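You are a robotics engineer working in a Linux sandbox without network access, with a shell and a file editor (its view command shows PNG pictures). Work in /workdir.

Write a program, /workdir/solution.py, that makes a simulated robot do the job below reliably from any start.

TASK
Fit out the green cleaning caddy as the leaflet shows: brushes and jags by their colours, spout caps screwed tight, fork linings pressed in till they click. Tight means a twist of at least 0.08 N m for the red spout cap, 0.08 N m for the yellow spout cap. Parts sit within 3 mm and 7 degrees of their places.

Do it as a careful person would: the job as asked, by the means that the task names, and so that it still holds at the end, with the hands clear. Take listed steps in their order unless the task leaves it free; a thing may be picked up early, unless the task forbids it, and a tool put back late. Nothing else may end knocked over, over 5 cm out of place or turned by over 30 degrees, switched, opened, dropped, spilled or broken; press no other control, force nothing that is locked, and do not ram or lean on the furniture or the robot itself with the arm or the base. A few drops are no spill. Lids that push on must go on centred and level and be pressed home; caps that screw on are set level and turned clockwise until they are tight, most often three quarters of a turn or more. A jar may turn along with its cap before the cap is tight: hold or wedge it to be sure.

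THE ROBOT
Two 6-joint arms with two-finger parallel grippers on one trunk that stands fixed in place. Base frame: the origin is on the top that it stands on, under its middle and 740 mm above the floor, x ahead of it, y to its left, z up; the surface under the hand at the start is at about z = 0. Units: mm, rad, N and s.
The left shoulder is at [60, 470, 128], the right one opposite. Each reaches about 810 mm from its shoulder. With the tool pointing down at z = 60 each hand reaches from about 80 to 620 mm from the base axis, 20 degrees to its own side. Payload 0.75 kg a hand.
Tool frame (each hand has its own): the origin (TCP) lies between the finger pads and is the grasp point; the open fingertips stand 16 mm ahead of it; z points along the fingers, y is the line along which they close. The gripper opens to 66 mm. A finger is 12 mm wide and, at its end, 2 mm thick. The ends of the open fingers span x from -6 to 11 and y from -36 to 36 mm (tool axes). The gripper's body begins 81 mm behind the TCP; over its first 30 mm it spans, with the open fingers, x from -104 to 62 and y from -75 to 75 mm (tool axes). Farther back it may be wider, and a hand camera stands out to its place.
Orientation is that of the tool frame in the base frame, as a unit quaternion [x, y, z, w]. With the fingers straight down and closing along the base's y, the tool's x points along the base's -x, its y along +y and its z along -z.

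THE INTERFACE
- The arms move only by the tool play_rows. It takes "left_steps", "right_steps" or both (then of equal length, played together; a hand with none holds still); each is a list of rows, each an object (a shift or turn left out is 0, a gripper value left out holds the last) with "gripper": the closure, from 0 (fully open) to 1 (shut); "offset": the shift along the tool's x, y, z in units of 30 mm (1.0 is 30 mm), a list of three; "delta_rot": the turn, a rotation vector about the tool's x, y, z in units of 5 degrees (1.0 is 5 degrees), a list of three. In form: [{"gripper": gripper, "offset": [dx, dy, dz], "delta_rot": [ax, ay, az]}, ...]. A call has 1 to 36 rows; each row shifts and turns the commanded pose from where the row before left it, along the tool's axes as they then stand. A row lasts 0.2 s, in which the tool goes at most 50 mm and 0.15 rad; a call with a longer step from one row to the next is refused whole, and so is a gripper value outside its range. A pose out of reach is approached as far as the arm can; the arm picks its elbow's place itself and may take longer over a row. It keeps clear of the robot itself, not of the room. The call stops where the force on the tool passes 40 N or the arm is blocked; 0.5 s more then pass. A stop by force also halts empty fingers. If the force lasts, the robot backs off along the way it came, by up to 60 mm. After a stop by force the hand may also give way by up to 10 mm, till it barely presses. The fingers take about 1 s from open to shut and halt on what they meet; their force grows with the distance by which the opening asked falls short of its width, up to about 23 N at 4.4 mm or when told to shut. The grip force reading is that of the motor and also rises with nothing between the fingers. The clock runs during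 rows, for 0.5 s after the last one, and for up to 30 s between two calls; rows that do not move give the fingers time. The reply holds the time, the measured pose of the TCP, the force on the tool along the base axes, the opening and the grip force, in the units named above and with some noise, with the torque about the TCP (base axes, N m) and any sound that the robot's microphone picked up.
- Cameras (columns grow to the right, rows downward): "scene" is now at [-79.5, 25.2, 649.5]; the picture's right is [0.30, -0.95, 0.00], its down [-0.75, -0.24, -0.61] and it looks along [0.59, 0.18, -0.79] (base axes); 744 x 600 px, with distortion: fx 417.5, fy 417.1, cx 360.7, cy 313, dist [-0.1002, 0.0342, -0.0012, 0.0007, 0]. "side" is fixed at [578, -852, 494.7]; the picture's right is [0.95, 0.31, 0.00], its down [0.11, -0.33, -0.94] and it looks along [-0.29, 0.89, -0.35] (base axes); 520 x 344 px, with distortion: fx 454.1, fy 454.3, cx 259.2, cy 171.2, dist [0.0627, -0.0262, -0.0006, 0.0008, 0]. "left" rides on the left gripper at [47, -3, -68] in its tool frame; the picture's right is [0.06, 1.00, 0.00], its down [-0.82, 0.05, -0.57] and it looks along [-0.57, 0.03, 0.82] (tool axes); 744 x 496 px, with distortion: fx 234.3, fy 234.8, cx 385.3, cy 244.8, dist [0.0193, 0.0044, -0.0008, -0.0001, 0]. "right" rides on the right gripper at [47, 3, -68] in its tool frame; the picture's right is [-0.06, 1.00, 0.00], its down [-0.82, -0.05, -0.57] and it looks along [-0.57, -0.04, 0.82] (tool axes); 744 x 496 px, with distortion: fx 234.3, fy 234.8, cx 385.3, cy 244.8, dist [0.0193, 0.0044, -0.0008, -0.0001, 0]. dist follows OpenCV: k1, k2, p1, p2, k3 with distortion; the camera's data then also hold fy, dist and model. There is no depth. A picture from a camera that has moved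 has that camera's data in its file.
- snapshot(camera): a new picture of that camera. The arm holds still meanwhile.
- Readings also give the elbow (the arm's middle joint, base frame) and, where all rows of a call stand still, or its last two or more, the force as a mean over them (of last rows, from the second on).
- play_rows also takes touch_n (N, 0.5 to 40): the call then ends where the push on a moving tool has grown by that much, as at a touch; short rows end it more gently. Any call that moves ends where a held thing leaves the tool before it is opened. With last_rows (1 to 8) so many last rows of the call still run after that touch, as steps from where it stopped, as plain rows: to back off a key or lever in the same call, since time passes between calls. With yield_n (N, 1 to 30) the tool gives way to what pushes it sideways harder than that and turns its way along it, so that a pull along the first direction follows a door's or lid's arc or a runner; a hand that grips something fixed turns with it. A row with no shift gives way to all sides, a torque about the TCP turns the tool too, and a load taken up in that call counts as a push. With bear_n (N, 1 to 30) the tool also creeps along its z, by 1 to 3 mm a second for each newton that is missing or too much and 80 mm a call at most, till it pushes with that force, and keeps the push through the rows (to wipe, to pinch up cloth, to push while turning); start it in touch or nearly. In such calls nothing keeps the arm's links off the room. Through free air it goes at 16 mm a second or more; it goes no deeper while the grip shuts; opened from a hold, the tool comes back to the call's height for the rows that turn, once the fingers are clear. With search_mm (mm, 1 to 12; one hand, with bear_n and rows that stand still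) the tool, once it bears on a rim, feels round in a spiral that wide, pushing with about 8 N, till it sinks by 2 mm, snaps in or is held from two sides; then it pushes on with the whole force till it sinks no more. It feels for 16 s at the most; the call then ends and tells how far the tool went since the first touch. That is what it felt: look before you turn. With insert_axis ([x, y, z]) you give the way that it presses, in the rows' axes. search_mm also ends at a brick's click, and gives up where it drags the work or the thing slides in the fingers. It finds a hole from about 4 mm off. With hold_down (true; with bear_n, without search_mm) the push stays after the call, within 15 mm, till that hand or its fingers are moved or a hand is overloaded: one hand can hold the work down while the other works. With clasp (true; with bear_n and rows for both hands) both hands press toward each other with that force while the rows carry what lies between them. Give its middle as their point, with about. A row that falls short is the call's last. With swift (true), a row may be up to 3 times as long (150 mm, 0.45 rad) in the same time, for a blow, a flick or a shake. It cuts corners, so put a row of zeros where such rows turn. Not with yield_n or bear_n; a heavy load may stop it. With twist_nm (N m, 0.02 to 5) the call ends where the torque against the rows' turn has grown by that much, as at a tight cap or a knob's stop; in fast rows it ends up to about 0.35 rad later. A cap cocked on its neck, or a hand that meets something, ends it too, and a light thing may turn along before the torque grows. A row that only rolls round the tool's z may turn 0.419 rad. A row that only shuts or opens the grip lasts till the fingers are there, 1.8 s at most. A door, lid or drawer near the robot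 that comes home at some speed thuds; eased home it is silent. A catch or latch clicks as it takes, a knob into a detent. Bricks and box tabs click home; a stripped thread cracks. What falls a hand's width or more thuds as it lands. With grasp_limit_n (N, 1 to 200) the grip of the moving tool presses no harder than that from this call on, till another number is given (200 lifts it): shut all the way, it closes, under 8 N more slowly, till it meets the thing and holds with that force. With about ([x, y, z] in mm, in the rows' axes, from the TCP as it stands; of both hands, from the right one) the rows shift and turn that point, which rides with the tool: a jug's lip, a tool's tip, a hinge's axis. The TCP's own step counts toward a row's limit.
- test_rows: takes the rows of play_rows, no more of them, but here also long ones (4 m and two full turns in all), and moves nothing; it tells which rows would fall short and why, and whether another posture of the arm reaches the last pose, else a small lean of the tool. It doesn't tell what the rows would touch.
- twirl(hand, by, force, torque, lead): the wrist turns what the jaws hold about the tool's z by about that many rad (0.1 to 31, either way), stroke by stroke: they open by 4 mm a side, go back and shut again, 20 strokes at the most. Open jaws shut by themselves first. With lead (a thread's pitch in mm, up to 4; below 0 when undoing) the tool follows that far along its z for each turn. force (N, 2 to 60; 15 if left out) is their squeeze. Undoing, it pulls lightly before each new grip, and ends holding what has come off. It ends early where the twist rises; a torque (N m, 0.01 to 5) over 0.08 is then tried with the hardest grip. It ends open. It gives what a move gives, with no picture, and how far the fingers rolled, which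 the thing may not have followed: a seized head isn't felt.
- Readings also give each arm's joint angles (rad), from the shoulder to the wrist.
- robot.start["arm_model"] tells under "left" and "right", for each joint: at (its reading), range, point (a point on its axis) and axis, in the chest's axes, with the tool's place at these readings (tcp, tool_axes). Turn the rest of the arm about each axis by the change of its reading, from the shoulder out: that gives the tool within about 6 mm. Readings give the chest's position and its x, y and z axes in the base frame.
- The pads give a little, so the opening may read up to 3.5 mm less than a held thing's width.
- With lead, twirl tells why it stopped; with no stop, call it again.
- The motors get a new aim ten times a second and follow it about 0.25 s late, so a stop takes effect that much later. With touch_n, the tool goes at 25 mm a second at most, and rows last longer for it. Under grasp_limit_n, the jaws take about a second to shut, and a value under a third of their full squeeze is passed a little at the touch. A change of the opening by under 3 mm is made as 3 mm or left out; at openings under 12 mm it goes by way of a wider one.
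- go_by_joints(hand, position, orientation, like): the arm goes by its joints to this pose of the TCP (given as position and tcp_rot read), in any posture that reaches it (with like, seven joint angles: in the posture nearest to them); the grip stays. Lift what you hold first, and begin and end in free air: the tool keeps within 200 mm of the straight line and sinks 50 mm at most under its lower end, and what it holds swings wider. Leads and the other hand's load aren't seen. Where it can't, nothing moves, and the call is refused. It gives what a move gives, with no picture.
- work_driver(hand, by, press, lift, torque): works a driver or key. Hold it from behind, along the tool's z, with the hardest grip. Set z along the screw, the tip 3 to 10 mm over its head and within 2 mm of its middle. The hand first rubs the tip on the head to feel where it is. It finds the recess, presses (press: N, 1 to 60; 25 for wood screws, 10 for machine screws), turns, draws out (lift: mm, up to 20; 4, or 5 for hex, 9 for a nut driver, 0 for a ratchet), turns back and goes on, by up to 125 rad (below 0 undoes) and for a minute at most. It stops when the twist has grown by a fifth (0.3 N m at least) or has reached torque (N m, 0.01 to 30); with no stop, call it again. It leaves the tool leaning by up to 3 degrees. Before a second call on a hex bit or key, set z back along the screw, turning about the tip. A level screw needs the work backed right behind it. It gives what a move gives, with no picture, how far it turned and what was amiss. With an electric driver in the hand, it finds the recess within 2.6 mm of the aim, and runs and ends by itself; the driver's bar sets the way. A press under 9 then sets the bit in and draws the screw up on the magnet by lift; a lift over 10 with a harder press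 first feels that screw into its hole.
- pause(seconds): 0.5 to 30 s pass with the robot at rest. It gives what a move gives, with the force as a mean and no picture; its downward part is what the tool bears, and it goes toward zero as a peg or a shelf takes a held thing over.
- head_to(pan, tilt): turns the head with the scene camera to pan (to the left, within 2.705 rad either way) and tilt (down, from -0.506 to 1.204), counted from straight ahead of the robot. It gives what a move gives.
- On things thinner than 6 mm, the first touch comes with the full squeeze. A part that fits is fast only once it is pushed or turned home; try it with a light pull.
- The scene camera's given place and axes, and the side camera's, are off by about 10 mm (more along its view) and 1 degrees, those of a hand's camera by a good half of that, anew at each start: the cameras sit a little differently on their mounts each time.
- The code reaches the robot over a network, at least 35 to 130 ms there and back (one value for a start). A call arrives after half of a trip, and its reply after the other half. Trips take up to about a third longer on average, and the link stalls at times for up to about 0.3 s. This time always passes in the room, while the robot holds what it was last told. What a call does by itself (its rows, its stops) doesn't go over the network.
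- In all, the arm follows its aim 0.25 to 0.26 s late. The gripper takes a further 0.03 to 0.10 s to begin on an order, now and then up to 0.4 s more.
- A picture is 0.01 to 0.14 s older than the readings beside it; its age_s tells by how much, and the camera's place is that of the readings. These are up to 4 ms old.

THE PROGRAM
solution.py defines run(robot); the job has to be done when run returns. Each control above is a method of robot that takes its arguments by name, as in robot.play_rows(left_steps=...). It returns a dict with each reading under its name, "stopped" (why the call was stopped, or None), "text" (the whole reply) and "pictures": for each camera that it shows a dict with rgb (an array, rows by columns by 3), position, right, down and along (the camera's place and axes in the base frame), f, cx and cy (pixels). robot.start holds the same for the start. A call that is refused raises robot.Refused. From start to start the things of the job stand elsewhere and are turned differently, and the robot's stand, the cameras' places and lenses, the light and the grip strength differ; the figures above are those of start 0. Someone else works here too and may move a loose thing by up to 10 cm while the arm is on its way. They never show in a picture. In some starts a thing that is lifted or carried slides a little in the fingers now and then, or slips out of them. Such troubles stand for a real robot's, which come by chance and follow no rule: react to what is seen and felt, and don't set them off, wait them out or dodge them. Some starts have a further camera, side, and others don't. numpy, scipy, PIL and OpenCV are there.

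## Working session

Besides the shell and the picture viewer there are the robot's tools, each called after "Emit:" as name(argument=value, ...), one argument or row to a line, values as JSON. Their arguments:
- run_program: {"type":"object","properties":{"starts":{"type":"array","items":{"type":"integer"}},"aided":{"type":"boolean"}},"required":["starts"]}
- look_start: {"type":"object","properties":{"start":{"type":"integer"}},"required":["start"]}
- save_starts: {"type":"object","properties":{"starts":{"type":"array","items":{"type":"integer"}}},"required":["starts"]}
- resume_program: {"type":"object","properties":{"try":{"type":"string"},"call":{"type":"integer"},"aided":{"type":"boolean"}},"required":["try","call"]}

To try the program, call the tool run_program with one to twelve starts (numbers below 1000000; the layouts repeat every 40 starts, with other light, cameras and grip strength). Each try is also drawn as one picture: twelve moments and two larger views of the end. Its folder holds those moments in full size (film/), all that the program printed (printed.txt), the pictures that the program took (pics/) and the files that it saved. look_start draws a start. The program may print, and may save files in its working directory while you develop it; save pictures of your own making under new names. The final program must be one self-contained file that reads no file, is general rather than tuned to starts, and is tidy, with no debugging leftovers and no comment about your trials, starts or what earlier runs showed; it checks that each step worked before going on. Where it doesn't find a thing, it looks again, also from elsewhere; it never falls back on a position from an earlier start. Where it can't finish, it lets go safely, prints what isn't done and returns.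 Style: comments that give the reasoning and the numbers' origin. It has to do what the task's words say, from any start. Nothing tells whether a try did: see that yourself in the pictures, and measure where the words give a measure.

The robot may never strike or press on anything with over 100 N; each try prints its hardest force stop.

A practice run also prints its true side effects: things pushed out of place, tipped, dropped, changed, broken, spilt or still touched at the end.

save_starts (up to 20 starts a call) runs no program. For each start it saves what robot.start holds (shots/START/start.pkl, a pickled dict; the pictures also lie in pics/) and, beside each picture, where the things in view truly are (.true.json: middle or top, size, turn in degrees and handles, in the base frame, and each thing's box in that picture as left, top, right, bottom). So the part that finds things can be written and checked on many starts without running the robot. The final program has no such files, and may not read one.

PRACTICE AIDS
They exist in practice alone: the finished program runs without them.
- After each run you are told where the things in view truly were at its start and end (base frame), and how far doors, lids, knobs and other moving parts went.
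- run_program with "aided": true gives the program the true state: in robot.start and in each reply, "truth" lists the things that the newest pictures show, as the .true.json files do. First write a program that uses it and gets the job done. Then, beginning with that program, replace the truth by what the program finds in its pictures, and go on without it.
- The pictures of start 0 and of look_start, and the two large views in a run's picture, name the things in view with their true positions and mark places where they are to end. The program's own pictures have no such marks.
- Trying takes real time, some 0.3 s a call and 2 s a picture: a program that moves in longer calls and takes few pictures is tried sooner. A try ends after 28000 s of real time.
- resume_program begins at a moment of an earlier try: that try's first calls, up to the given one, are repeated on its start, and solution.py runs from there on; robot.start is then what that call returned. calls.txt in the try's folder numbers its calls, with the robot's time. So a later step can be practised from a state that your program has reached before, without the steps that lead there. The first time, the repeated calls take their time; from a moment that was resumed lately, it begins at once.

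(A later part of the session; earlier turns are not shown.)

```bash
cd /workdir && cat src/50_arms.py src/55_survey.py src/80_job.py
```

```text
# ======================================================================================
# One arm: its readings, its moves and its camera
# ======================================================================================


def pose_of(position, quaternion):
    T = shift(*position)
    T[:3, :3] = Rotation.from_quat(quaternion).as_matrix()
    return T


def eased(count):
    """Fractions of a move, row by row, that start and end gently."""
    speeds = np.minimum(np.minimum(np.arange(count), np.arange(count)[::-1]) + 1.0, 3)
    return np.cumsum(speeds) / speeds.sum()


class Arm:
    """Poses and joint angles handed to an Arm are true ones: it allows for the errors of its readings."""

    ROW_MM, ROW_RAD = 44.0, 0.13  # within a row's limits, with room for the lead
    MOST_ROWS = 36

    def __init__(self, robot, hand):
        self.robot, self.hand = robot, hand
        self.set_errors(np.zeros(14))
        self.bias = np.zeros(6)  # the lead that this arm has turned out to need beyond lead()
        self.held, self.grip = None, None  # the part in the fingers, and its pose in the tool's frame
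        self.adrift = True  # the motors' aim is not known exactly
        self.barred = []  # joint angles that the robot has refused to take
        self.read(robot.start)
        self.aim = forward(hand, self.q)
        self.told_mount = inv(self.aim) @ View(robot.start["pictures"][hand]).camera
        self.mount, self.mounted = self.told_mount, False

    def read(self, reply):
        """Takes the readings; the pose's digits sharpen the joint angles, which come in mrad."""
        self.reply = reply
        q = np.delete(reply[self.hand + "_joint angles"], 2) * JOINT_SIGNS[self.hand]
        told = pose_of(reply[self.hand + "_position"], reply[self.hand + "_tcp_rot"])
        weight = 0.0003 / np.array([0.08] * 3 + [0.0006] * 3)
        J = jacobian(self.hand, q) * weight[:, None]
        self.q = q + np.linalg.solve(J.T @ J + np.eye(6), J.T @ (difference(told, forward(self.hand, q)) * weight))
        self.width = reply[self.hand + "_grip_width"]
        self.force = np.array(reply[self.hand + "_contact_force"])

    def set_errors(self, errors):
        """The joints' zero errors, the shift and tilt of the arm's foot, and the shift of its hand."""
        foot = shift(*SHOULDER[self.hand])
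        self.offset, self.base, self.tip = errors[:6], foot @ step(np.r_[errors[6:11], 0]) @ inv(foot), shift(*errors[11:])

    def forward(self, joints):
        return self.base @ forward(self.hand, joints) @ self.tip

    def inverse(self, tool):
        return inverse(self.hand, inv(self.base) @ tool @ inv(self.tip))

    @property
    def joints(self):
        return self.q + self.offset

    @property
    def tool(self):
        return self.forward(self.joints)

    def camera(self, q):
        return self.forward(q + self.offset) @ self.mount

    def call(self, control, **arguments):
        reply = getattr(self.robot, control)(**arguments)
        self.read(reply)
        if reply["stopped"] or "out of reach" in reply["text"]:
            self.aim, self.adrift = forward(self.hand, self.q), True  # a stop leaves the arm aiming about where it is
        return reply

    def rows(self, rows, **options):
        return self.call("play_rows", **{self.hand + "_steps": rows}, **options)

    def play(self, aims, still=0, **options):
        """Takes the motors' aim through these poses; returns the last reply."""
        rows, passed, start = [], [], self.aim
        for aim in aims:
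            v = unstep(inv(self.aim) @ aim)
            count = int(max(np.linalg.norm(v[:3]) / 49, np.linalg.norm(v[3:]) / 0.148)) + 1
            for k in range(count):
                row = unstep(inv(step(v * k / count)) @ step(v * (k + 1) / count))
                rows.append({"offset": (row[:3] / 30).tolist(), "delta_rot": (row[3:] / (5 * DEG)).tolist()})
            passed += [aim] * count
            self.aim = aim
        passed += [self.aim] * still
        rows += [{} for _ in range(still)]
        for first in range(0, len(rows), self.MOST_ROWS):
            batch = rows[first:first + self.MOST_ROWS]
            # A row that falls short would put all later rows off course, so longer moves are tested first.
            verdict = self.robot.test_rows(**{self.hand + "_steps": batch})["text"] if len(batch) > 4 else ""
            if "fall short" in verdict:
                note("SHORT", verdict)  # DEV
                self.barred.append(inverse(self.hand, passed[first + int(re.search(r"row (\d+)", verdict).group(1)) - 1]) + self.offset)
                self.aim, self.adrift = passed[first - 1] if first else start, True
                raise Setback("the arm can't go that way")
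            reply = self.rows(batch, **options)
            if reply["stopped"]:
                break
        return reply

    def follow(self, path, free=True, **options):
        """Moves through true joint angles, one set a row. Free moves teach the arm its bias."""
        aims, last, heading = [], self.joints, np.zeros(6)
        for q in path:
            heading = np.clip(heading + (q - last) / 0.002, -1, 1)
            aims.append(forward(self.hand, q - self.offset + lead(q, heading) + self.bias))
            last = q
        reply = self.play(aims, **options)
        if free and not reply["stopped"]:
            self.bias = np.clip(self.bias + 0.4 * np.clip(last - self.joints, -0.012, 0.012), -0.03, 0.03)
        return reply

    def paced(self, path, row_mm):
        """Joint angles row by row along a finely given path."""
        tools = forward(self.hand, path)
        turned = np.einsum("nij,nij->n", tools[1:, :3, :3], tools[:-1, :3, :3])
        cost = np.maximum(np.linalg.norm(np.diff(tools[:, :3, 3], axis=0), axis=1) / row_mm,
                          np.arccos(np.clip((turned - 1) / 2, -1, 1)) / (self.ROW_RAD * min(1, row_mm / 15)))
        run = np.r_[0, np.cumsum(cost + 1e-9)]
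        count = int(np.ceil(run[-1] + min(2, run[-1])))
        return np.array([np.interp(eased(count) * run[-1], run, joint) for joint in path.T]).T

    def line(self, target, row_mm=20.0, **options):
        """Moves the tool straight to a pose."""
        here = self.tool
        way = difference(target, here)
        path = self.inverse(np.array([nudged(here, way * s) for s in np.linspace(0, 1, 25)]))
        if np.isnan(path).any():
            raise Setback("a pose is out of reach")
        return self.follow(self.paced(path, row_mm), **options)

    def travel(self, stops):
        """Moves through sets of joint angles, easing off at each."""
        legs = [self.paced(np.linspace(a, b, 30), self.ROW_MM) for a, b in zip(stops, stops[1:])]
        return self.follow(np.vstack(legs))

    def settle(self, target, within=1.0, point=(0, 0, 0), tries=4):
        """Repeats a short move until a point of the tool has come that close to where it belongs."""
        for _ in range(tries):
            if np.linalg.norm(apply(self.tool, point) - apply(target, point)) < within:
                return
            self.follow([self.inverse(target)], still=1)

    def anchor(self):
        """Tells the arm its aim outright. Rows only add to the aim, so it drifts after stops."""
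        self.aim, self.adrift = forward(self.hand, self.q + lead(self.q, 0) + self.bias), False
        self.call("go_by_joints", hand=self.hand, position=self.aim[:3, 3].tolist(),
                  orientation=Rotation.from_matrix(self.aim[:3, :3]).as_quat().tolist(),
                  like=np.insert(self.q * JOINT_SIGNS[self.hand], 2, 0).tolist())

    def open_to(self, width, **options):
        return self.rows([{"gripper": float(np.clip(1 - width / FULL_OPENING, 0, 1))}], **options)

    def look(self):
        """A picture from the hand's camera, placed where that camera truly is."""
        view = View(self.robot.snapshot(camera=self.hand)["pictures"][self.hand])
        q = inverse(self.hand, view.camera @ inv(self.told_mount))
        if np.abs(q - self.q).max() < 0.05:
            self.q = q  # the picture's pose is newer and finer than the last readings
        view.arm, view.q, view.camera = self, self.q, self.camera(self.q)
        view.blockers = [(fingers(round(self.width)), inv(self.mount))]
        return view

    def calibrate_mount(self, view):
        """Finds how the camera sits on the hand from the outline of the open fingers."""
        solid = finger_lines(FULL_OPENING)
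        view.camera, view.blockers = self.told_mount, []
        outline = Outline(view, solid, np.eye(4), limit=80)
        brightness = np.log(cv2.GaussianBlur(view.rgb.astype(np.float32).mean(2), (0, 0), 1.5) + 10)
        points, best = apply(inv(view.camera), outline.points), np.zeros(3)
        for pitch, count in (((2, 2, 3), 8), ((0.7, 0.7, 1), 3)):
            grid = best + np.array(list(itertools.product(range(-count, count + 1), repeat=3))) * pitch
            uv = view.pixels(points - grid[:, None])
            inner, outer = (view.sample(uv + side * outline.across, brightness) for side in (4, -4))
            best = grid[np.clip(inner - outer, -0.7, 0.7).mean(1).argmin()]  # dark inside, light outside
        view.camera = camera = view.camera @ shift(*best)
        fit = Fit([view], solid, lambda x: camera @ step(x) @ inv(camera), [3] * 3 + [0.01] * 3, reaches=(8, 6, 4, 3))
        note("mount", "%.2f" % fit.support, unstep(inv(self.told_mount) @ inv(fit.pose) @ camera))  # DEV
        if fit.support > 0.55:
            self.mount, self.mounted = inv(fit.pose) @ camera, True
        view.camera, view.blockers = self.tool @ self.mount, [(fingers(round(self.width)), inv(self.mount))]
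# ======================================================================================
# The arms' zero errors and the caddy's place, from the hand cameras' views of the caddy
# ======================================================================================

def locate_roughly(view, solid, pose, span, pitch, blur):
    """The pose near the given one, as if the camera were turned by up to span, that best fits."""
    outline = Outline(view, solid, pose, limit=150)
    if len(outline.uv) < 30:
        return pose
    points = apply(inv(view.camera) @ pose, outline.points).astype(np.float32)
    grid = np.array(list(itertools.product(np.arange(-span, span + 1e-6, pitch), repeat=3)))
    turned = points @ Rotation.from_rotvec(grid).as_matrix().astype(np.float32).transpose(0, 2, 1)
    best = grid[view.on_edges(view.pixels(turned), outline.across, blur).mean(1).argmax()]
    return view.camera @ turn(best) @ inv(view.camera) @ pose


def find_caddy(picture):
    """The caddy's pose from the head's camera, to a centimetre or two; None if it doesn't show."""
    view = View(picture)
    pixels = view.rgb[::4, ::4].reshape(-1, 3).astype(float)
    view.balance(np.median(pixels[pixels.sum(1) > np.median(pixels.sum(1))], axis=0))  # walls and mat are pale
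    green = (view.suits[COLOURS.index("green")][view.codes] > 0.7).view(np.uint8)
    _, labels, stats, _ = cv2.connectedComponentsWithStats(cv2.morphologyEx(green, cv2.MORPH_OPEN, np.ones((5, 5), np.uint8)))
    if len(stats) < 2:
        return None
    rows, columns = np.nonzero(labels == 1 + stats[1:, cv2.CC_STAT_AREA].argmax())
    centre, size, angle = cv2.minAreaRect(view.on_level(np.c_[columns, rows], DECK)[:, :2].astype(np.float32))
    yaw = angle * DEG + (size[0] > size[1]) * np.pi / 2
    guesses = [shift(*centre) @ rot_z(yaw + half) @ shift(0, along) for half in (0, np.pi) for along in (-25, 0, 25)]
    fits = [fit_freely([view], CADDY, locate_roughly(view, CADDY, guess, 3.6 * DEG, 0.6 * DEG, 2.5), [10] * 3 + [0.02] * 3)
            for guess in guesses]
    best = max(fits, key=lambda fit: fit.support)
    if best.support < 0.65:
        return None
    return shift(*best.pose[:2, 3]) @ rot_z(np.arctan2(best.pose[1, 0], best.pose[0, 0]))


class Survey:
    """Nearly all of the gap between readings and truth is constant errors in the joints and the arm's foot.

    Every view of the caddy tells where the camera was, relative to the caddy, so a handful of
    views in different postures gives those errors; about 0.8 mm and 0.3 degrees remain.
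    """

    ARM_SPREAD = np.r_[np.array([1.2, 0.8, 0.8, 3.5, 2.0, 3.0]) * DEG, 8, 5, 3, 0.3 * DEG, 0.4 * DEG, 0.8, 0.8, 0.8]
    SPREAD = np.r_[ARM_SPREAD, ARM_SPREAD, 15, 15, 2 * DEG]
    REMAINDER = np.array([0.6] * 3 + [0.25 * DEG] * 3)

    def __init__(self, arms, caddy):
        self.arms, self.first_guess, self.caddy, self.sightings = arms, caddy, caddy, []
        self.x = np.zeros(len(self.SPREAD))

    def count(self, arm):
        return sum(seen_by is arm for seen_by, *_ in self.sightings)

    def sight(self, view, others=()):
        """Fits the caddy in a hand camera's view and, if it is seen well, improves the estimate."""
        rough, best = self.count(view.arm) < 2, None
        axes = np.vstack([np.eye(3), -np.eye(3)])
        for nudge in np.vstack([np.zeros(3), 8 * axes, 22 * axes] if rough else [np.zeros(3), 4 * axes]):
            guess = locate_roughly(view, CADDY, shift(*nudge) @ self.caddy, *((9 * DEG, DEG, 4) if rough else (2 * DEG, 0.4 * DEG, 2)))
            fit = fit_freely([view], CADDY, guess, [8] * 3 + [0.04] * 3, others, reaches=(10, 8, 6, 4, 3) if rough else (6, 4, 3))
            best = fit if best is None or fit.support > best.support else best
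            if best.support > 0.75 or best.count < 100:
                break
        if best.support > 0.65 and best.count > 200:
            to_caddy = np.eye(6)  # a turn about the tool moves the caddy's middle as well
            to_caddy[:3, 3:] = np.cross(np.eye(3), best.pose[:3, 3] - view.arm.forward(view.q)[:3, 3]).T
            noise = 4 * np.linalg.inv(best.information + 1e-6 * np.eye(6)) + to_caddy @ np.diag(self.REMAINDER ** 2) @ to_caddy.T
            self.sightings.append((view.arm, view.q, inv(view.camera) @ best.pose, np.linalg.inv(np.linalg.cholesky(noise))))
            self.solve()
        return best

    def adopt(self, x):
        self.caddy = nudged(self.first_guess, np.r_[x[-3:-1], 0, 0, 0, x[-1]])
        for arm, errors in zip(self.arms.values(), x[:-3].reshape(2, -1)):
            arm.set_errors(errors)

    def misfits(self, x):
        self.adopt(x)
        arms, q, seen, weights = zip(*self.sightings)
        cameras = {arm: arm.camera(np.array(q)) for arm in self.arms.values()}
        caddies = np.array([cameras[arm][k] for k, arm in enumerate(arms)]) @ seen
        errors = np.c_[caddies[:, :3, 3] - self.caddy[:3, 3], Rotation.from_matrix(caddies[:, :3, :3] @ self.caddy[:3, :3].T).as_rotvec()]
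        return np.einsum("nij,nj->ni", weights, errors).ravel()

    def solve(self):
        for round_ in range(4):
            misfit = self.misfits(self.x)
            slopes = np.array([(self.misfits(self.x + d) - misfit) / d.sum() for d in np.diag(self.SPREAD * 1e-3)]).T
            # A view that disagrees with the others has locked on to wrong edges and counts less.
            weight = np.repeat(1 / (1 + (round_ > 0) * (misfit.reshape(-1, 6) ** 2).sum(1) / 20), 6)
            self.x = self.x - np.linalg.solve(slopes.T @ (slopes * weight[:, None]) + np.diag(self.SPREAD ** -2.0),
                                              slopes.T @ (weight * misfit) + self.x / self.SPREAD ** 2)
        self.adopt(self.x)
# ======================================================================================
# The job
# ======================================================================================

def raised(pose, height):
    return shift(0, 0, height) @ pose


class Job:
    def __init__(self, robot):
        self.robot = robot
        self.arms = {hand: Arm(robot, hand) for hand in HANDS}
        self.world = None
        self.fitted = {}  # the part in each finished place, by the place's name

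    # ---- moving and looking

    def go(self, arm, target):
        """Takes a hand to a pose by a clear way, with the other one out of it."""
        for other in self.arms.values():
            rest = shift(300, 0.9 * SHOULDER[other.hand][1] - 20, 270) @ DOWN
            if other is not arm and apart(other.tool, rest)[0] > 90:
                self.travel(other, rest)
        self.travel(arm, target)

    def travel(self, arm, target):
        if arm.adrift:
            arm.anchor()
        body = gripper(round(arm.width))
        if arm.held:
            body = Solid(body.pieces + arm.held.kind.solid.moved(arm.grip).pieces)
        reply = arm.travel(route(self.world, arm, target, body))
        self.check_hold(arm)
        if reply["stopped"]:
            raise Setback("the arm was stopped on its way")

    def look(self, arm):
        return self.world.prepare(arm.look())

    def look_at(self, target, distance, eyes=(), hands=HANDS):
        """A picture of a spot, by whichever hand has the best view unlike those from these eyes."""
        choices = [(cost + 3 * sum(angle_between(eye - target, used - target) < 30 * DEG for used in eyes), arm, tool)
                   for arm in map(self.arms.get, hands) for cost, tool, eye in viewpoints(self.world, arm, target, distance)]
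        if not choices:
            return None
        _, arm, tool = min(choices, key=lambda choice: choice[0])
        self.go(arm, tool)
        return self.look(arm)

    # ---- getting to know the bench

    def survey(self):
        """Finds the caddy, calibrates both arms on it and finds the parts."""
        caddy = find_caddy(self.robot.start["pictures"]["scene"])
        for pan in (0.3, 0.8, -0.2, -0.7, 0.3):
            if caddy is None:
                self.robot.head_to(pan=pan, tilt=0.95)
                caddy = find_caddy(self.robot.snapshot(camera="scene")["pictures"]["scene"])
        if caddy is None:
            raise Setback("the caddy is nowhere to be seen")
        note("caddy", caddy[:2, 3], np.degrees(caddy[1, 0]))  # DEV
        self.world = World(Survey(self.arms, caddy), list(leaflet()))
        for arm in self.arms.values():
            self.calibrate(arm)
        self.sweep(self.world.parts)
        self.world.surveyed = True

    def calibrate(self, arm):
        """Views the caddy from postures that differ as much as they can, until six views have told."""
        survey, used = self.world.survey, []
        corners = apply(self.world.caddy, CADDY.corners[::3])
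        tools = np.array([tool for y in (-330, -220, -110, 0, 110) for distance in (130, 200)
                          for cost, tool, _ in viewpoints(self.world, arm, apply(self.world.caddy, (0, y, DECK)), distance) if cost < 6])
        seen = np.einsum("nij,kj->nki", inv(tools @ arm.mount), np.c_[corners, np.ones(len(corners))])
        in_picture = ((np.abs(seen[..., 0]) < 1.4 * seen[..., 2]) & (np.abs(seen[..., 1] + 0.3 * seen[..., 2]) < 0.65 * seen[..., 2])).mean(1)
        costs = 6 * (1 - in_picture) + np.linalg.norm(seen[..., :3], axis=2).mean(1) / 80 + posture_cost(arm, tools)
        q = arm.inverse(tools)
        for _ in range(10):
            novelty = np.min([np.linalg.norm((q - other) * (1, 1, 1, 1.5, 1.5, 0.6), axis=1) for other in used], axis=0) if used else 0
            k = np.argmin(costs + 0.2 * np.abs(q - arm.joints).max(1) - 2 * np.minimum(novelty, 1.3) + (0 if used else 8 * tools[:, 2, 2]))
            self.go(arm, tools[k])
            view = arm.look()
            if not arm.mounted:
                arm.calibrate_mount(view)
            used.append(q[k])
            fit = survey.sight(view)
            note("see", arm.hand, "%.2f" % fit.support, fit.count, pose_text(tools[k]), np.degrees(arm.offset), survey.caddy[:2, 3])  # DEV
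            if survey.count(arm) == 6:
                return
        raise Setback(f"the {arm.hand} hand's camera can't make out the caddy")

    def sweep(self, parts):
        """Looks over the whole bench, from other sides each time round, till these parts are found."""
        spots = [(60, -330), (230, -320), (-140, -300), (-150, -80), (130, -80), (130, 80), (-150, 150), (0, 310), (150, 350), (0, 0)]
        eyes = []
        for distance in (170, 120, 150):
            for spot in spots:
                if distance == 150:  # DEV
                    return  # DEV
                view = self.look_at(apply(self.world.caddy, (*spot, 30)), distance, eyes)
                if view:
                    eyes.append(view.camera[:3, 3])
                    note("sweep", spot, view.hand)  # DEV
                    self.world.detect(view, parts)

    def check_hold(self, arm):
        pass

    def run(self):
        self.survey()
        for part in self.world.parts:  # DEV
            note("part", part.kind.name, show(part, part))  # DEV


def run(robot):
    Job(robot).run()
```

```bash
cd /workdir && cat src/60_world.py
```

```text
# ======================================================================================
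# What is known of the bench, and finding parts in pictures
# ======================================================================================

class Part:
    def __init__(self, kind):
        self.kind = kind
        self.pose = None  # None while it is lost or in a hand
        self.views = []  # the latest pictures that show it at this pose
        self.leaning = False  # it rests on an edge or on something else, not on a level
        self.place = None  # where it has been fitted

    @property
    def middle(self):
        return apply(self.pose, self.kind.solid.centre)


FOUND, SURE = 0.6, 0.8
Match = collections.namedtuple("Match", "score pose leaning")


class World:
    def __init__(self, survey, places):
        self.survey, self.places = survey, places
        self.parts = [Part(place.kind) for place in places]
        self.surveyed = False

    @property
    def caddy(self):
        return self.survey.caddy

    def ground(self):
        return [(solid, self.caddy) for solid in (TABLE, MAT_SHAPE)]

    def things(self, without=()):
        """What stands on the ground and may carry a part."""
        parts = [(part.kind.solid, part.pose) for part in self.parts if part.pose is not None and part not in without]
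        return [(solid, self.caddy) for solid in [CADDY] + HOLDERS] + parts

    def room(self):
        return [(solid, self.caddy) for solid in LEAFLETS + [OTHER_KIT, WALLS]] + [(solid, np.eye(4)) for solid in ROBOT_PARTS]

    def obstacles(self, without=()):
        return self.ground() + self.things(without) + self.room()

    def hazards(self, without=()):
        """The obstacles and, until the parts have been found, all the space that they might fill."""
        return self.obstacles(without) + ([] if self.surveyed else [(UNSEEN, self.caddy)])

    def level(self, xy, without=()):
        """The height of whatever a part would come to rest on; minus infinity off the table."""
        levels = np.full(len(xy), -np.inf)
        for solid, pose in self.ground() + self.things(without):
            if np.linalg.norm(xy - apply(pose, solid.centre)[:2], axis=1).min() < solid.radius:
                levels = np.max([levels] + [piece.top(xy, pose) for piece in solid.pieces], axis=0)
        return levels

    def prepare(self, view):
        """Takes the light's colour from the bare mat and table, and readies the view for colours."""
        grid = np.mgrid[-300:420:14, -420:420:14].reshape(2, -1).T
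        on_mat = MAT_SHAPE.distance(np.c_[grid, np.full(len(grid), MAT)]) < 0.1
        points = apply(self.caddy, np.c_[grid, np.where(on_mat, MAT, 0) + 0.5])
        shown = view.shows(points, self.obstacles(), 0)
        colours = view.sample(view.project(points[shown])[None])[0] if shown.any() else view.rgb.reshape(-1, 3)
        if shown.any():
            colours = colours / np.where(on_mat[shown, None], 1, (0.97, 0.81, 0.62))  # the table's wood against the mat
        brightness = colours.mean(1, keepdims=True) + 1
        view.balance(np.median(colours / brightness, axis=0) * np.median(brightness))
        return view

    # ---- rating and fitting a pose

    def rate(self, part, views, pose, leaning, reaches=(6, 4, 3), limit=150):
        """Fits a pose of the part to some views, and rates it from 0 to 1 by edges and colours."""
        solid, others = part.kind.solid, self.obstacles([part])
        spread = (6, 6, 6, 0.25, 0.25, 0.2) if leaning else (6, 6, 1, 0.012, 0.012, 0.2)
        fit = fit_freely(views, solid, pose, spread, others, solid.centre, reaches=reaches, limit=limit)
        patches = [Patches(view, solid, fit.pose, others, 2) for view in views]
        colour = sum(p.support * p.share for p in patches) / max(sum(p.share for p in patches), 0.4)
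        return Match((fit.support + colour) / 2 - 0.03 * leaning, fit.pose, leaning)

    def guesses(self, part, view, xy, span):
        """For each way that the part may lie, where round xy it best matches the picture."""
        kind, others = part.kind, self.obstacles([part])
        level = self.level(np.array([xy]), [part])[0]
        mm_per_px = np.linalg.norm(view.camera[:3, 3] - (*xy, level)) / view.f
        blur = max(1.5, 0.05 * kind.solid.radius / mm_per_px)  # half a step of yaw moves an edge about that far
        steps = np.arange(-span, span + 1e-6, blur * mm_per_px)
        offsets = np.array([(x, y, 0) for x in steps for y in steps])
        for rest in kind.rests:
            for orientation in kind.yawed(rest):
                pose = kind.laid(orientation, xy, level)
                outline, patches = Outline(view, kind.solid, pose, others, 50), Patches(view, kind.solid, pose, others, 5)
                if patches.share > 0.15 and len(outline.uv) >= 6:
                    middle = apply(pose, kind.solid.centre)
                    moves = (view.project(middle + offsets) - view.project(middle))[:, None]
                    scores = (view.on_edges(outline.uv + moves, outline.across, blur).mean(1) +
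                              view.in_colour(patches.uv + moves, patches.colours) @ patches.weights) / 2
                    yield scores.max() * min(1, 0.6 + patches.share), shift(*offsets[scores.argmax()]) @ pose, blur

    def locate(self, part, views, xy, span):
        """The best match for the part round xy, however it lies; the first view is searched."""
        guesses = sorted(self.guesses(part, views[0], xy, span), key=lambda guess: -guess[0])[:4]
        if not guesses or guesses[0][0] < 0.45:
            return Match(0.0, None, False)
        reaches = np.geomspace(max(4, 2.5 * guesses[0][2]), 3, 3).round().astype(int)
        matches = sorted((self.rate(part, views, pose, False, reaches, 80) for _, pose, _ in guesses), key=lambda m: -m.score)
        best = matches[0]
        levels = self.level(apply(best.pose, part.kind.solid.skin[0][::4] * 1.0)[:, :2], [part])
        if np.ptp(levels) > 3 or best.score < 0.75:
            middle = shift(*apply(best.pose, part.kind.solid.centre))
            for lean in [(0, 0, 0)] + [sign * 0.3 * axis for axis in (EX, EY) for sign in (1, -1)]:
                matches.append(self.rate(part, views, middle @ turn(lean) @ inv(middle) @ best.pose, True, np.r_[reaches[0] + 2, reaches], 80))
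        return max(matches, key=lambda m: m.score)

    # ---- finding parts

    def proposals(self, part, view):
        """Places where the picture shows about as much of the part's key colour as it should."""
        kind = part.kind
        if kind.key == "print":  # a white bottle on a pale mat shows by its lettering and its mouth
            grey = cv2.GaussianBlur(view.rgb.mean(2, dtype=np.float32), (0, 0), 0.8)
            around = cv2.morphologyEx(grey, cv2.MORPH_CLOSE, np.ones((13, 13), np.uint8))
            pale = cv2.blur(view.suits[COLOURS.index("pale")][view.codes], (5, 5)) > 0.6
            mask = cv2.dilate((pale & (grey < 0.72 * around)).view(np.uint8), np.ones((3, 3), np.uint8))
            expected = 250.0
        else:
            mask = (view.suits[COLOURS.index(kind.key)][view.codes] > 0.7).view(np.uint8)
            mask = cv2.morphologyEx(mask, cv2.MORPH_OPEN, np.ones((3, 3), np.uint8))
            expected = kind.key_area
        eye = view.camera[:3, 3]
        _, _, stats, centres = cv2.connectedComponentsWithStats(mask & view.valid)
        found = []
        for pixels, uv in zip(stats[1:, cv2.CC_STAT_AREA], centres[1:]):
            ray = view.rays(uv)
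            if ray[2] > -0.3:
                continue
            area = pixels * ((eye[2] - 25) / ray[2] / view.f) ** 2 * (ray @ view.camera[:3, 2]) ** 3
            if not 0.12 < area / expected < 4:
                continue
            for height in kind.key_heights:
                points = eye + np.outer((np.arange(110, -1, -2) + height - eye[2]) / ray[2], ray)
                landed = points[points[:, 2] - height <= self.level(points[:, :2], [part]) + 1]
                if len(landed) and np.linalg.norm(landed[0] - eye) < 450 and view.shows(landed[:1], self.obstacles([part]), 0)[0]:
                    found.append((abs(np.log(area / expected)), landed[0, :2]))
        return [xy for _, xy in sorted(found, key=lambda f: f[0])]

    def detect(self, view, parts):
        """Looks for those of these parts that are lost."""
        for part in parts:
            tried = []
            for xy in self.proposals(part, view) if part.pose is None else ():
                span = 6 + 0.6 * part.kind.solid.radius
                if len(tried) < 4 and all(np.linalg.norm(xy - other) > span for other in tried):
                    tried.append(xy)
                    match = self.locate(part, [view], xy, span)
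                    note("  detect", part.kind.name, xy, "%.2f" % match.score, show(part, match))  # DEV
                    if match.score > FOUND:
                        part.pose, part.leaning, part.views = match.pose, match.leaning, [view]
                        break

    def confirm(self, part, view):
        """Sharpens the part's pose by a new picture, or marks it lost if it isn't there."""
        eye = view.camera[:3, 3]
        earlier = [other for other in part.views if angle_between(other.camera[:3, 3] - part.middle, eye - part.middle) > 12 * DEG]
        match = self.rate(part, [view], part.pose, part.leaning, (10, 6, 4, 3))
        if match.score < SURE:
            searched = self.locate(part, [view], part.middle[:2], 6 + 0.6 * part.kind.solid.radius)
            match = max(match, searched, key=lambda m: m.score)
        note("  confirm", part.kind.name, "%.2f" % match.score, show(part, match))  # DEV
        if match.score < FOUND:
            part.pose, part.views = None, []
            return False
        earlier = [other for other in earlier if self.rate(part, [other], match.pose, False, (4, 3)).score > FOUND]
        part.views = [view] + earlier[:2]
        if earlier:
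            match = max((self.rate(part, part.views, match.pose, leaning, (5, 4, 3), 250) for leaning in {False, True}), key=lambda m: m.score)
            note("  together", len(part.views), "%.2f" % match.score, show(part, match))  # DEV
        part.pose, part.leaning = match.pose, match.leaning
        return True
```

```bash
cd /workdir && cat src/70_planning.py
```

```text
# ======================================================================================
# Planning: where to look from, how to get there, and which grasps take a part to its place
# ======================================================================================

STANDOFF = 45.0  # the fingers come at a part, and leave it, along their own axis from this far


def posture_cost(arm, tools):
    """Zero for easy postures; it rises toward full stretch, a tight fold and a straight wrist."""
    q = arm.inverse(tools)
    with np.errstate(invalid="ignore"):
        usable = in_range(arm.hand, q, 0.07) & (q[..., 2] > 0.42) & (q[..., 2] < 2.85) & (np.abs(q[..., 3]) < 2.2) & (q[..., 4] > 0.3)
    cost = 3 * np.maximum(0, np.abs(q[..., 2] - 1.65) - 0.75) + 3 * np.maximum(0, 0.6 - q[..., 4])
    return np.where(usable, cost, np.inf)


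def arm_gaps(world, arm, q):
    """How far the elbow and the forearm, as balls of 45 mm radius, keep from the room and from barred postures."""
    elbow, wrist, _ = chain(arm.hand, q)
    bulge = elbow + 65 * unit(elbow - wrist)  # the upper arm stands out behind the elbow
    balls = apply(arm.base, np.linspace(bulge, wrist, 5).reshape(-1, 3))
    gaps = np.min([solid.distance(apply(inv(pose), balls)) for solid, pose in world.room()], axis=0)
    barred = [300 * np.abs(q - refused).max(1) - 25 for refused in arm.barred]
    return np.min([gaps.reshape(5, -1).min(0) - 45] + barred, axis=0)


def within_reach(hand, tool):
    """The pose, drawn in toward the shoulder if the arm would have to stretch out for it."""
    wrist = tool[:3, 3] - HAND * tool[:3, 2] - SHOULDER[hand]
    out = np.hypot(*wrist[:2])
    most = np.sqrt(max(580 ** 2 - wrist[2] ** 2, 1))
    return shift(*(wrist[:2] * min(0, most / out - 1))) @ tool


def route(world, arm, target, body, without=()):
    """Joint angles to pass through so that the body gets to the target well clear of everything.

    The stops to choose from are a few ways out of each end, up and back, and then random ones.
    The shortest route through them is tested, its first blocked leg struck out, and so on. Near
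    its ends, a route may be as tight as those ends are.
    """
    obstacles, wanted = world.hazards(without), 14.0 if world.surveyed else 25.0
    ends = np.array([arm.joints, arm.inverse(target)])
    if np.isnan(ends).any():
        raise Setback("a pose is out of reach")
    end_tools = arm.forward(ends)
    end_gaps = body.gaps(end_tools, obstacles, wanted)
    end_needs = np.minimum(0.7 * end_gaps, end_gaps - 1)
    levers = np.array([450, 450, 400, 300, 300, 120])  # mm that the hand moves per rad of each joint

    def clear(q, slack):
        tools = arm.forward(q)
        from_ends = (np.abs(tools[:, None, :3] - end_tools[:, :3]) @ (100, 100, 100, 1)).sum(2)
        need = np.minimum(wanted - slack, (end_needs + (0.08 - 0.006 * slack) * from_ends).min(1))
        return np.minimum(body.gaps(tools, obstacles, wanted), arm_gaps(world, arm, q)) >= need

    def usable(q):
        q = q[in_range(arm.hand, q, 0.05) & (q[:, 2] > 0.35) & (q[:, 4] > 0.25)]
        return q[clear(q, 0)] if len(q) else q

    ways_out = [within_reach(arm.hand, shift(0, 0, up) @ tool @ shift(0, 0, -back)) for tool in end_tools
                for up, back in ((35, 0), (0, 50), (80, 0), (30, 110), (140, 0), (210, 30))]
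    ways_out = arm.inverse(np.array(ways_out))
    ways_out[:, 4] = np.minimum(ways_out[:, 4], JOINT_RANGE[arm.hand][4, 1] - 0.1)
    stops, random = np.vstack([ends, usable(ways_out)]), np.random.default_rng(0)
    for slack in (0, 0, 3, 6, 9):
        lengths = np.abs((stops[:, None] - stops) * levers).max(2)
        weights, passed = lengths + 30, set()
        for _ in range(25 + len(stops)):
            before = dijkstra(weights, indices=1, return_predecessors=True)[1]
            if before[0] < 0:
                break
            path = [0]
            while path[-1] != 1:
                path.append(before[path[-1]])
            for a, b in sorted(set(zip(path, path[1:])) - passed, key=min):
                if not clear(np.linspace(stops[a], stops[b], int(lengths[a, b] / 14) + 2), slack).all():
                    weights[a, b] = weights[b, a] = np.inf
                    break
                passed.add((a, b))
            else:
                return list(stops[path])
        mixed = np.take_along_axis(stops, random.integers(len(stops), size=(40, 6)), 0)
        stops = np.vstack([stops, usable(mixed + random.normal(size=(40, 6)) * 70 / levers)[:14]])
    raise Setback("there is no clear way")


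def viewpoints(world, arm, target, distance, without=()):
    """Clear poses that have the target that far ahead of the open fingers, with their costs and eyes."""
    leans = [np.zeros(3)] + [rot_z(k * np.pi / 4)[:3, 0] * lean * DEG for k in range(8) for lean in (22, 45)]
    tools = np.array([shift(*target) @ turn(lean) @ rot_z(k * np.pi / 4) @ DOWN @ shift(0.2 * distance, 0, -distance)
                      for lean in leans for k in range(8)])
    costs = posture_cost(arm, tools) + 1.5 * (1 + tools[:, 2, 2])
    tools, costs = tools[np.isfinite(costs)], costs[np.isfinite(costs)]
    if not len(tools):
        return []
    q, eyes = arm.inverse(tools), (tools @ arm.mount)[:, :3, 3]
    costs += 0.25 * np.abs(q - arm.joints).max(1)
    clear = np.minimum(gripper(FULL_OPENING).gaps(tools, world.hazards(), 30), arm_gaps(world, arm, q)) > 26
    probes = np.add(target, np.vstack([np.eye(3), -np.eye(3)[:2]]) * 8)
    others = world.things(without) + world.room()
    return [(cost + 4 * (1 - in_sight(eye, probes, others, 0).mean()), tool, eye)
            for cost, tool, eye in zip(costs[clear], tools[clear], eyes[clear])]


Pick = collections.namedtuple("Pick", "cost arm grasp tool opening twisted")


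class Plan:
    """The cheapest chain of grasps from wherever a part lies to its place.

    The left arm does the fitting, since only it can stand upright over all of the caddy. A part
    beyond its reach, or lying so that no one grasp suits both ends, is first put down on a free
    spot. With no place given, any free spot will do.
    """

    EXTRA_MOVE = 3.5
    RELEASE = 10.0  # how much wider than the part the fingers open to let go

    def __init__(self, world, arms, part, place=None, goal=None):
        self.world, self.arms, self.part, self.kind, self.place, self.goal = world, arms, part, part.kind, place, goal
        self.origin = part.middle
        self.shunned = []  # tool poses that have been tried in vain
        self.to_goal = self.fitting_costs(self.kind.grasps)[0]

    def holds(self, poses, grasps, tilt):
        """Tool poses, from above and with the closing line near level, and their pose, grasp and turn."""
        turned, held = poses[:, None] @ self.kind.turns, np.array([grasp.tool for grasp in grasps])
        up = np.einsum("ptj,gjk->pgtk", turned[..., 2, :3], held[:, :3, :3])  # the vertical in the tool's axes
        p, g, t = np.nonzero((up[..., 2] < -0.45) & (np.abs(up[..., 1]) < tilt))
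        return turned[p, t] @ held[g], p, g, t

    def tool_costs(self, arm, tools, openings, rise, without=()):
        """The cost of each pose with the way to it along the fingers and the way up from it."""
        back, up = tools @ shift(0, 0, -STANDOFF), shift(0, 0, rise) @ tools
        costs = posture_cost(arm, np.array([tools, back, up])).max(0) + 1.2 * (1 + tools[:, 2, 2]) + 3 * tools[:, 2, 1] ** 2
        gaps = np.where(np.isfinite(costs), 12.0, 0.0)
        if gaps.any():
            gaps[gaps > 0] = np.minimum(12, arm_gaps(self.world, arm, arm.inverse(tools[gaps > 0])))
        things = self.world.things([self.part, *without]) + self.world.room()
        # The fingers may come closer to the ground than to other things: a touch does no harm.
        checks = (tools, self.world.ground(), 3.5), (tools, things, 1), ((tools + back) / 2, things, 0), (back, things, 0), (up, things, 0)
        for opening in np.unique(openings):
            for poses, obstacles, bonus in checks:
                alive = (gaps > 2.5) & (openings == opening)
                gaps[alive] = np.minimum(gaps[alive], gripper(opening).gaps(poses[alive], obstacles, 12) + bonus)
        return np.where(gaps > 2.5, costs + ((12 - gaps) / 6) ** 2, np.inf)

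    def costs(self, hand, poses, grasps, rise, tilt):
        """What it costs to put the part at each pose by each grasp, and its best symmetric turn there."""
        tools, p, g, t = self.holds(poses, grasps, tilt)
        openings = np.array([min(FULL_OPENING, grasp.pinch.width + self.RELEASE) for grasp in grasps])
        costs = np.full((len(poses), len(grasps), len(self.kind.turns)), np.inf)
        costs[p, g, t] = self.tool_costs(self.arms[hand], tools, openings[g], rise)
        return costs.min(2), costs.argmin(2)

    def fitting_costs(self, grasps):
        if self.place is None:
            return np.full(len(grasps), np.inf), None
        (costs,), (turns,) = self.costs("left", self.goal[None], grasps, self.place.depth + 12, 0.4)
        for k, grasp in enumerate(grasps):
            lean = angle_between(grasp.tool[:3, 2], -EZ)
            blind = max(0, grasp.tool[2, 0])  # the foot leans away from the camera, behind the part
            costs[k] += grasp.pinch.cost + lean + 2 * blind
            if self.place.fix == "screw" and (lean > 6 * DEG or grasp.pinch.pad[0] != 0):
                costs[k] = np.inf
        return costs, turns

    def spots(self):
        """A few free, level spots: some that both arms reach easily, and some near the part."""
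        xy = np.mgrid[90:480:20, -220:660:20].reshape(2, -1).T.astype(float)
        radius = self.kind.solid.radius
        rim = ring(radius + 10, 0, sides=8)[:, :2]
        levels = self.world.level((xy[:, None] + np.r_[rim, rim * 0.5]).reshape(-1, 2), [self.part]).reshape(len(xy), -1)
        level = levels.max(1)
        on_table = TABLE.distance(apply(inv(self.world.caddy), np.c_[xy, np.zeros(len(xy))]) * (1.2, 1.2, 0) - 30 * EZ) < 0
        good = (levels.min(1) > level - 0.5) & (level > -1) & (level < MAT + 1) & on_table
        xy, level = xy[good], level[good]
        free = np.min([solid.distance(apply(inv(pose), np.c_[xy, level + 15]))
                       for solid, pose in self.world.things([self.part]) + self.world.room()], axis=0) - radius
        reach = np.array([np.linalg.norm(xy - SHOULDER[hand][:2], axis=1) for hand in HANDS])
        crowding = np.where(free > 12, 3 * np.maximum(0, 70 - free), np.inf)
        near = 0.3 * np.linalg.norm(xy - self.origin[:2], axis=1) + 2 * np.maximum(0, np.abs(reach[0] - 370) - 110)
        spots = []
        for cost, count in ((2 * reach.max(0) + crowding, 3), (near + crowding, 2)):
            for _ in range(count):
                for taken, _ in spots:
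                    cost = np.where(np.linalg.norm(xy - taken, axis=1) < 60, np.inf, cost)
                if np.isfinite(cost).any():
                    spots.append((xy[cost.argmin()], level[cost.argmin()]))
        return spots

    def parking(self):
        """Poses to put the part down in, the cost from each on, and the cost from each grasp on."""
        poses = np.array([self.kind.laid(orientation, *spot) for spot in self.spots()
                          for park in self.kind.parks for orientation in self.kind.yawed(park)]).reshape(-1, 4, 4)
        pinches = np.array([grasp.pinch.cost for grasp in self.kind.grasps])
        costs = {hand: self.costs(hand, poses, self.kind.grasps, 20, 0.2)[0] + pinches / 2 for hand in HANDS}
        onward = {"left": self.to_goal, "right": np.full(len(pinches), np.inf)}
        values = self.EXTRA_MOVE * (poses[:, 2, 2] < 0.9)
        for _ in range(4 if self.place else 1):  # a part upside down and out of reach takes that many moves
            if self.place:
                values = self.EXTRA_MOVE + np.min([(costs[hand] + onward[hand]).min(1) for hand in HANDS], axis=0)
            onward = {hand: np.minimum(onward[hand], (costs[hand] + values[:, None]).min(0, initial=np.inf)) for hand in HANDS}
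        return poses, values, onward

    def picks(self, twist, spare, extra, without):
        """The ways to take the part with the jaws that much wider than it, and turned about the vertical."""
        pose, grasps = self.part.pose, self.kind.grasps
        tools, _, g, _ = self.holds(pose[None], grasps, 0.75)
        pivots = tools @ shift(3, 0, 10)
        tools = rot_z(twist) @ tools
        tools[:, :3, 3] += (pivots - rot_z(twist) @ pivots)[:, :3, 3]
        openings = np.array([min(FULL_OPENING, grasp.pinch.width + spare) for grasp in grasps])[g]
        for opening in np.unique(openings) if twist else ():
            blocked = (openings == opening) & (gripper(opening).gaps(tools, [(self.kind.solid, pose)], 3) < 2.5)
            tools, g, openings = tools[~blocked], g[~blocked], openings[~blocked]
        for arm in self.arms.values():
            costs = self.tool_costs(arm, tools, openings, self.kind.sunk + 18, without) + extra
            for k in np.flatnonzero(np.isfinite(costs)):
                cost = costs[k] + grasps[g[k]].pinch.cost / 2 + 0.08 * abs(arm.inverse(tools[k])[5])
                cost += 2.0 * sum(tools[k, :3, :3].ravel() @ tried[:3, :3].ravel() > 2.8 for tried in self.shunned)
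                yield g[k], Pick(cost, arm, grasps[g[k]], tools[k], openings[k], twist != 0)

    def pick(self, keep=None, without=()):
        """The best way to take the part from where it is now, or None; `keep` is the way under way.

        Where it is tight the jaws open less, or come askew and swing the part round as they shut.
        """
        variants = [(0, self.kind.spare, 0), (0, 9, 0.8)]
        if not (self.kind.sunk and self.part.pose[2, 2] > 0.9):
            variants += [(sign * twist * DEG, 36, twist / 10) for twist in (15, 30) for sign in (1, -1)]
        best, best_cost = None, np.inf
        for variant in variants:
            if best_cost < variant[2] + self.to_goal.min():
                break
            for k, pick in sorted(self.picks(*variant, without), key=lambda pair: pair[1].cost + self.to_goal[pair[0]]):
                cost = pick.cost - 1.0 * (keep is not None and pick.tool[:3, :3].ravel() @ keep.tool[:3, :3].ravel() > 2.95)
                onward = self.to_goal[k] if pick.arm.hand == "left" else np.inf
                if self.place is None or min(cost + onward, best_cost) > cost + self.EXTRA_MOVE + self.to_goal.min():
                    onward = self.parking[2][pick.arm.hand][k]
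                if cost + onward < best_cost:
                    best, best_cost = pick, cost + onward
        return best and best._replace(cost=best_cost)

    def hindrance(self):
        """A loose neighbour that has to be moved aside before the part can be taken, if that helps."""
        loose = [part for part in self.world.parts if part is not self.part and part.pose is not None and part.place is None
                 and not (part.kind.sunk and part.pose[2, 2] > 0.9) and np.linalg.norm(part.middle - self.part.middle) < 150]
        loose.sort(key=lambda part: np.linalg.norm(part.middle - self.part.middle))
        for group in [[part] for part in loose] + [loose] * (len(loose) > 1):
            if self.pick(without=group):
                return group[0]
        return None

    def destination(self, arm, grasp, may_fit=True):
        """Where to take the part, held as it is: (pose, whether that is its place)."""
        (fitting,), turns = self.fitting_costs([grasp]) if arm.hand == "left" and may_fit else ([np.inf], None)
        if not fitting <= self.EXTRA_MOVE + self.to_goal.min() < np.inf:
            poses, values, _ = self.parking
            costs, parked_turns = self.costs(arm.hand, poses, [grasp], 20, 0.35)
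            totals = costs[:, 0] + np.minimum(values, 100)
            if totals.min(initial=np.inf) < fitting:
                k = totals.argmin()
                return poses[k] @ self.kind.turns[parked_turns[k, 0]], False
        if not np.isfinite(fitting):
            raise Setback(f"there is nowhere to put the {self.kind.name}")
        return self.goal @ self.kind.turns[turns[0]], True
```

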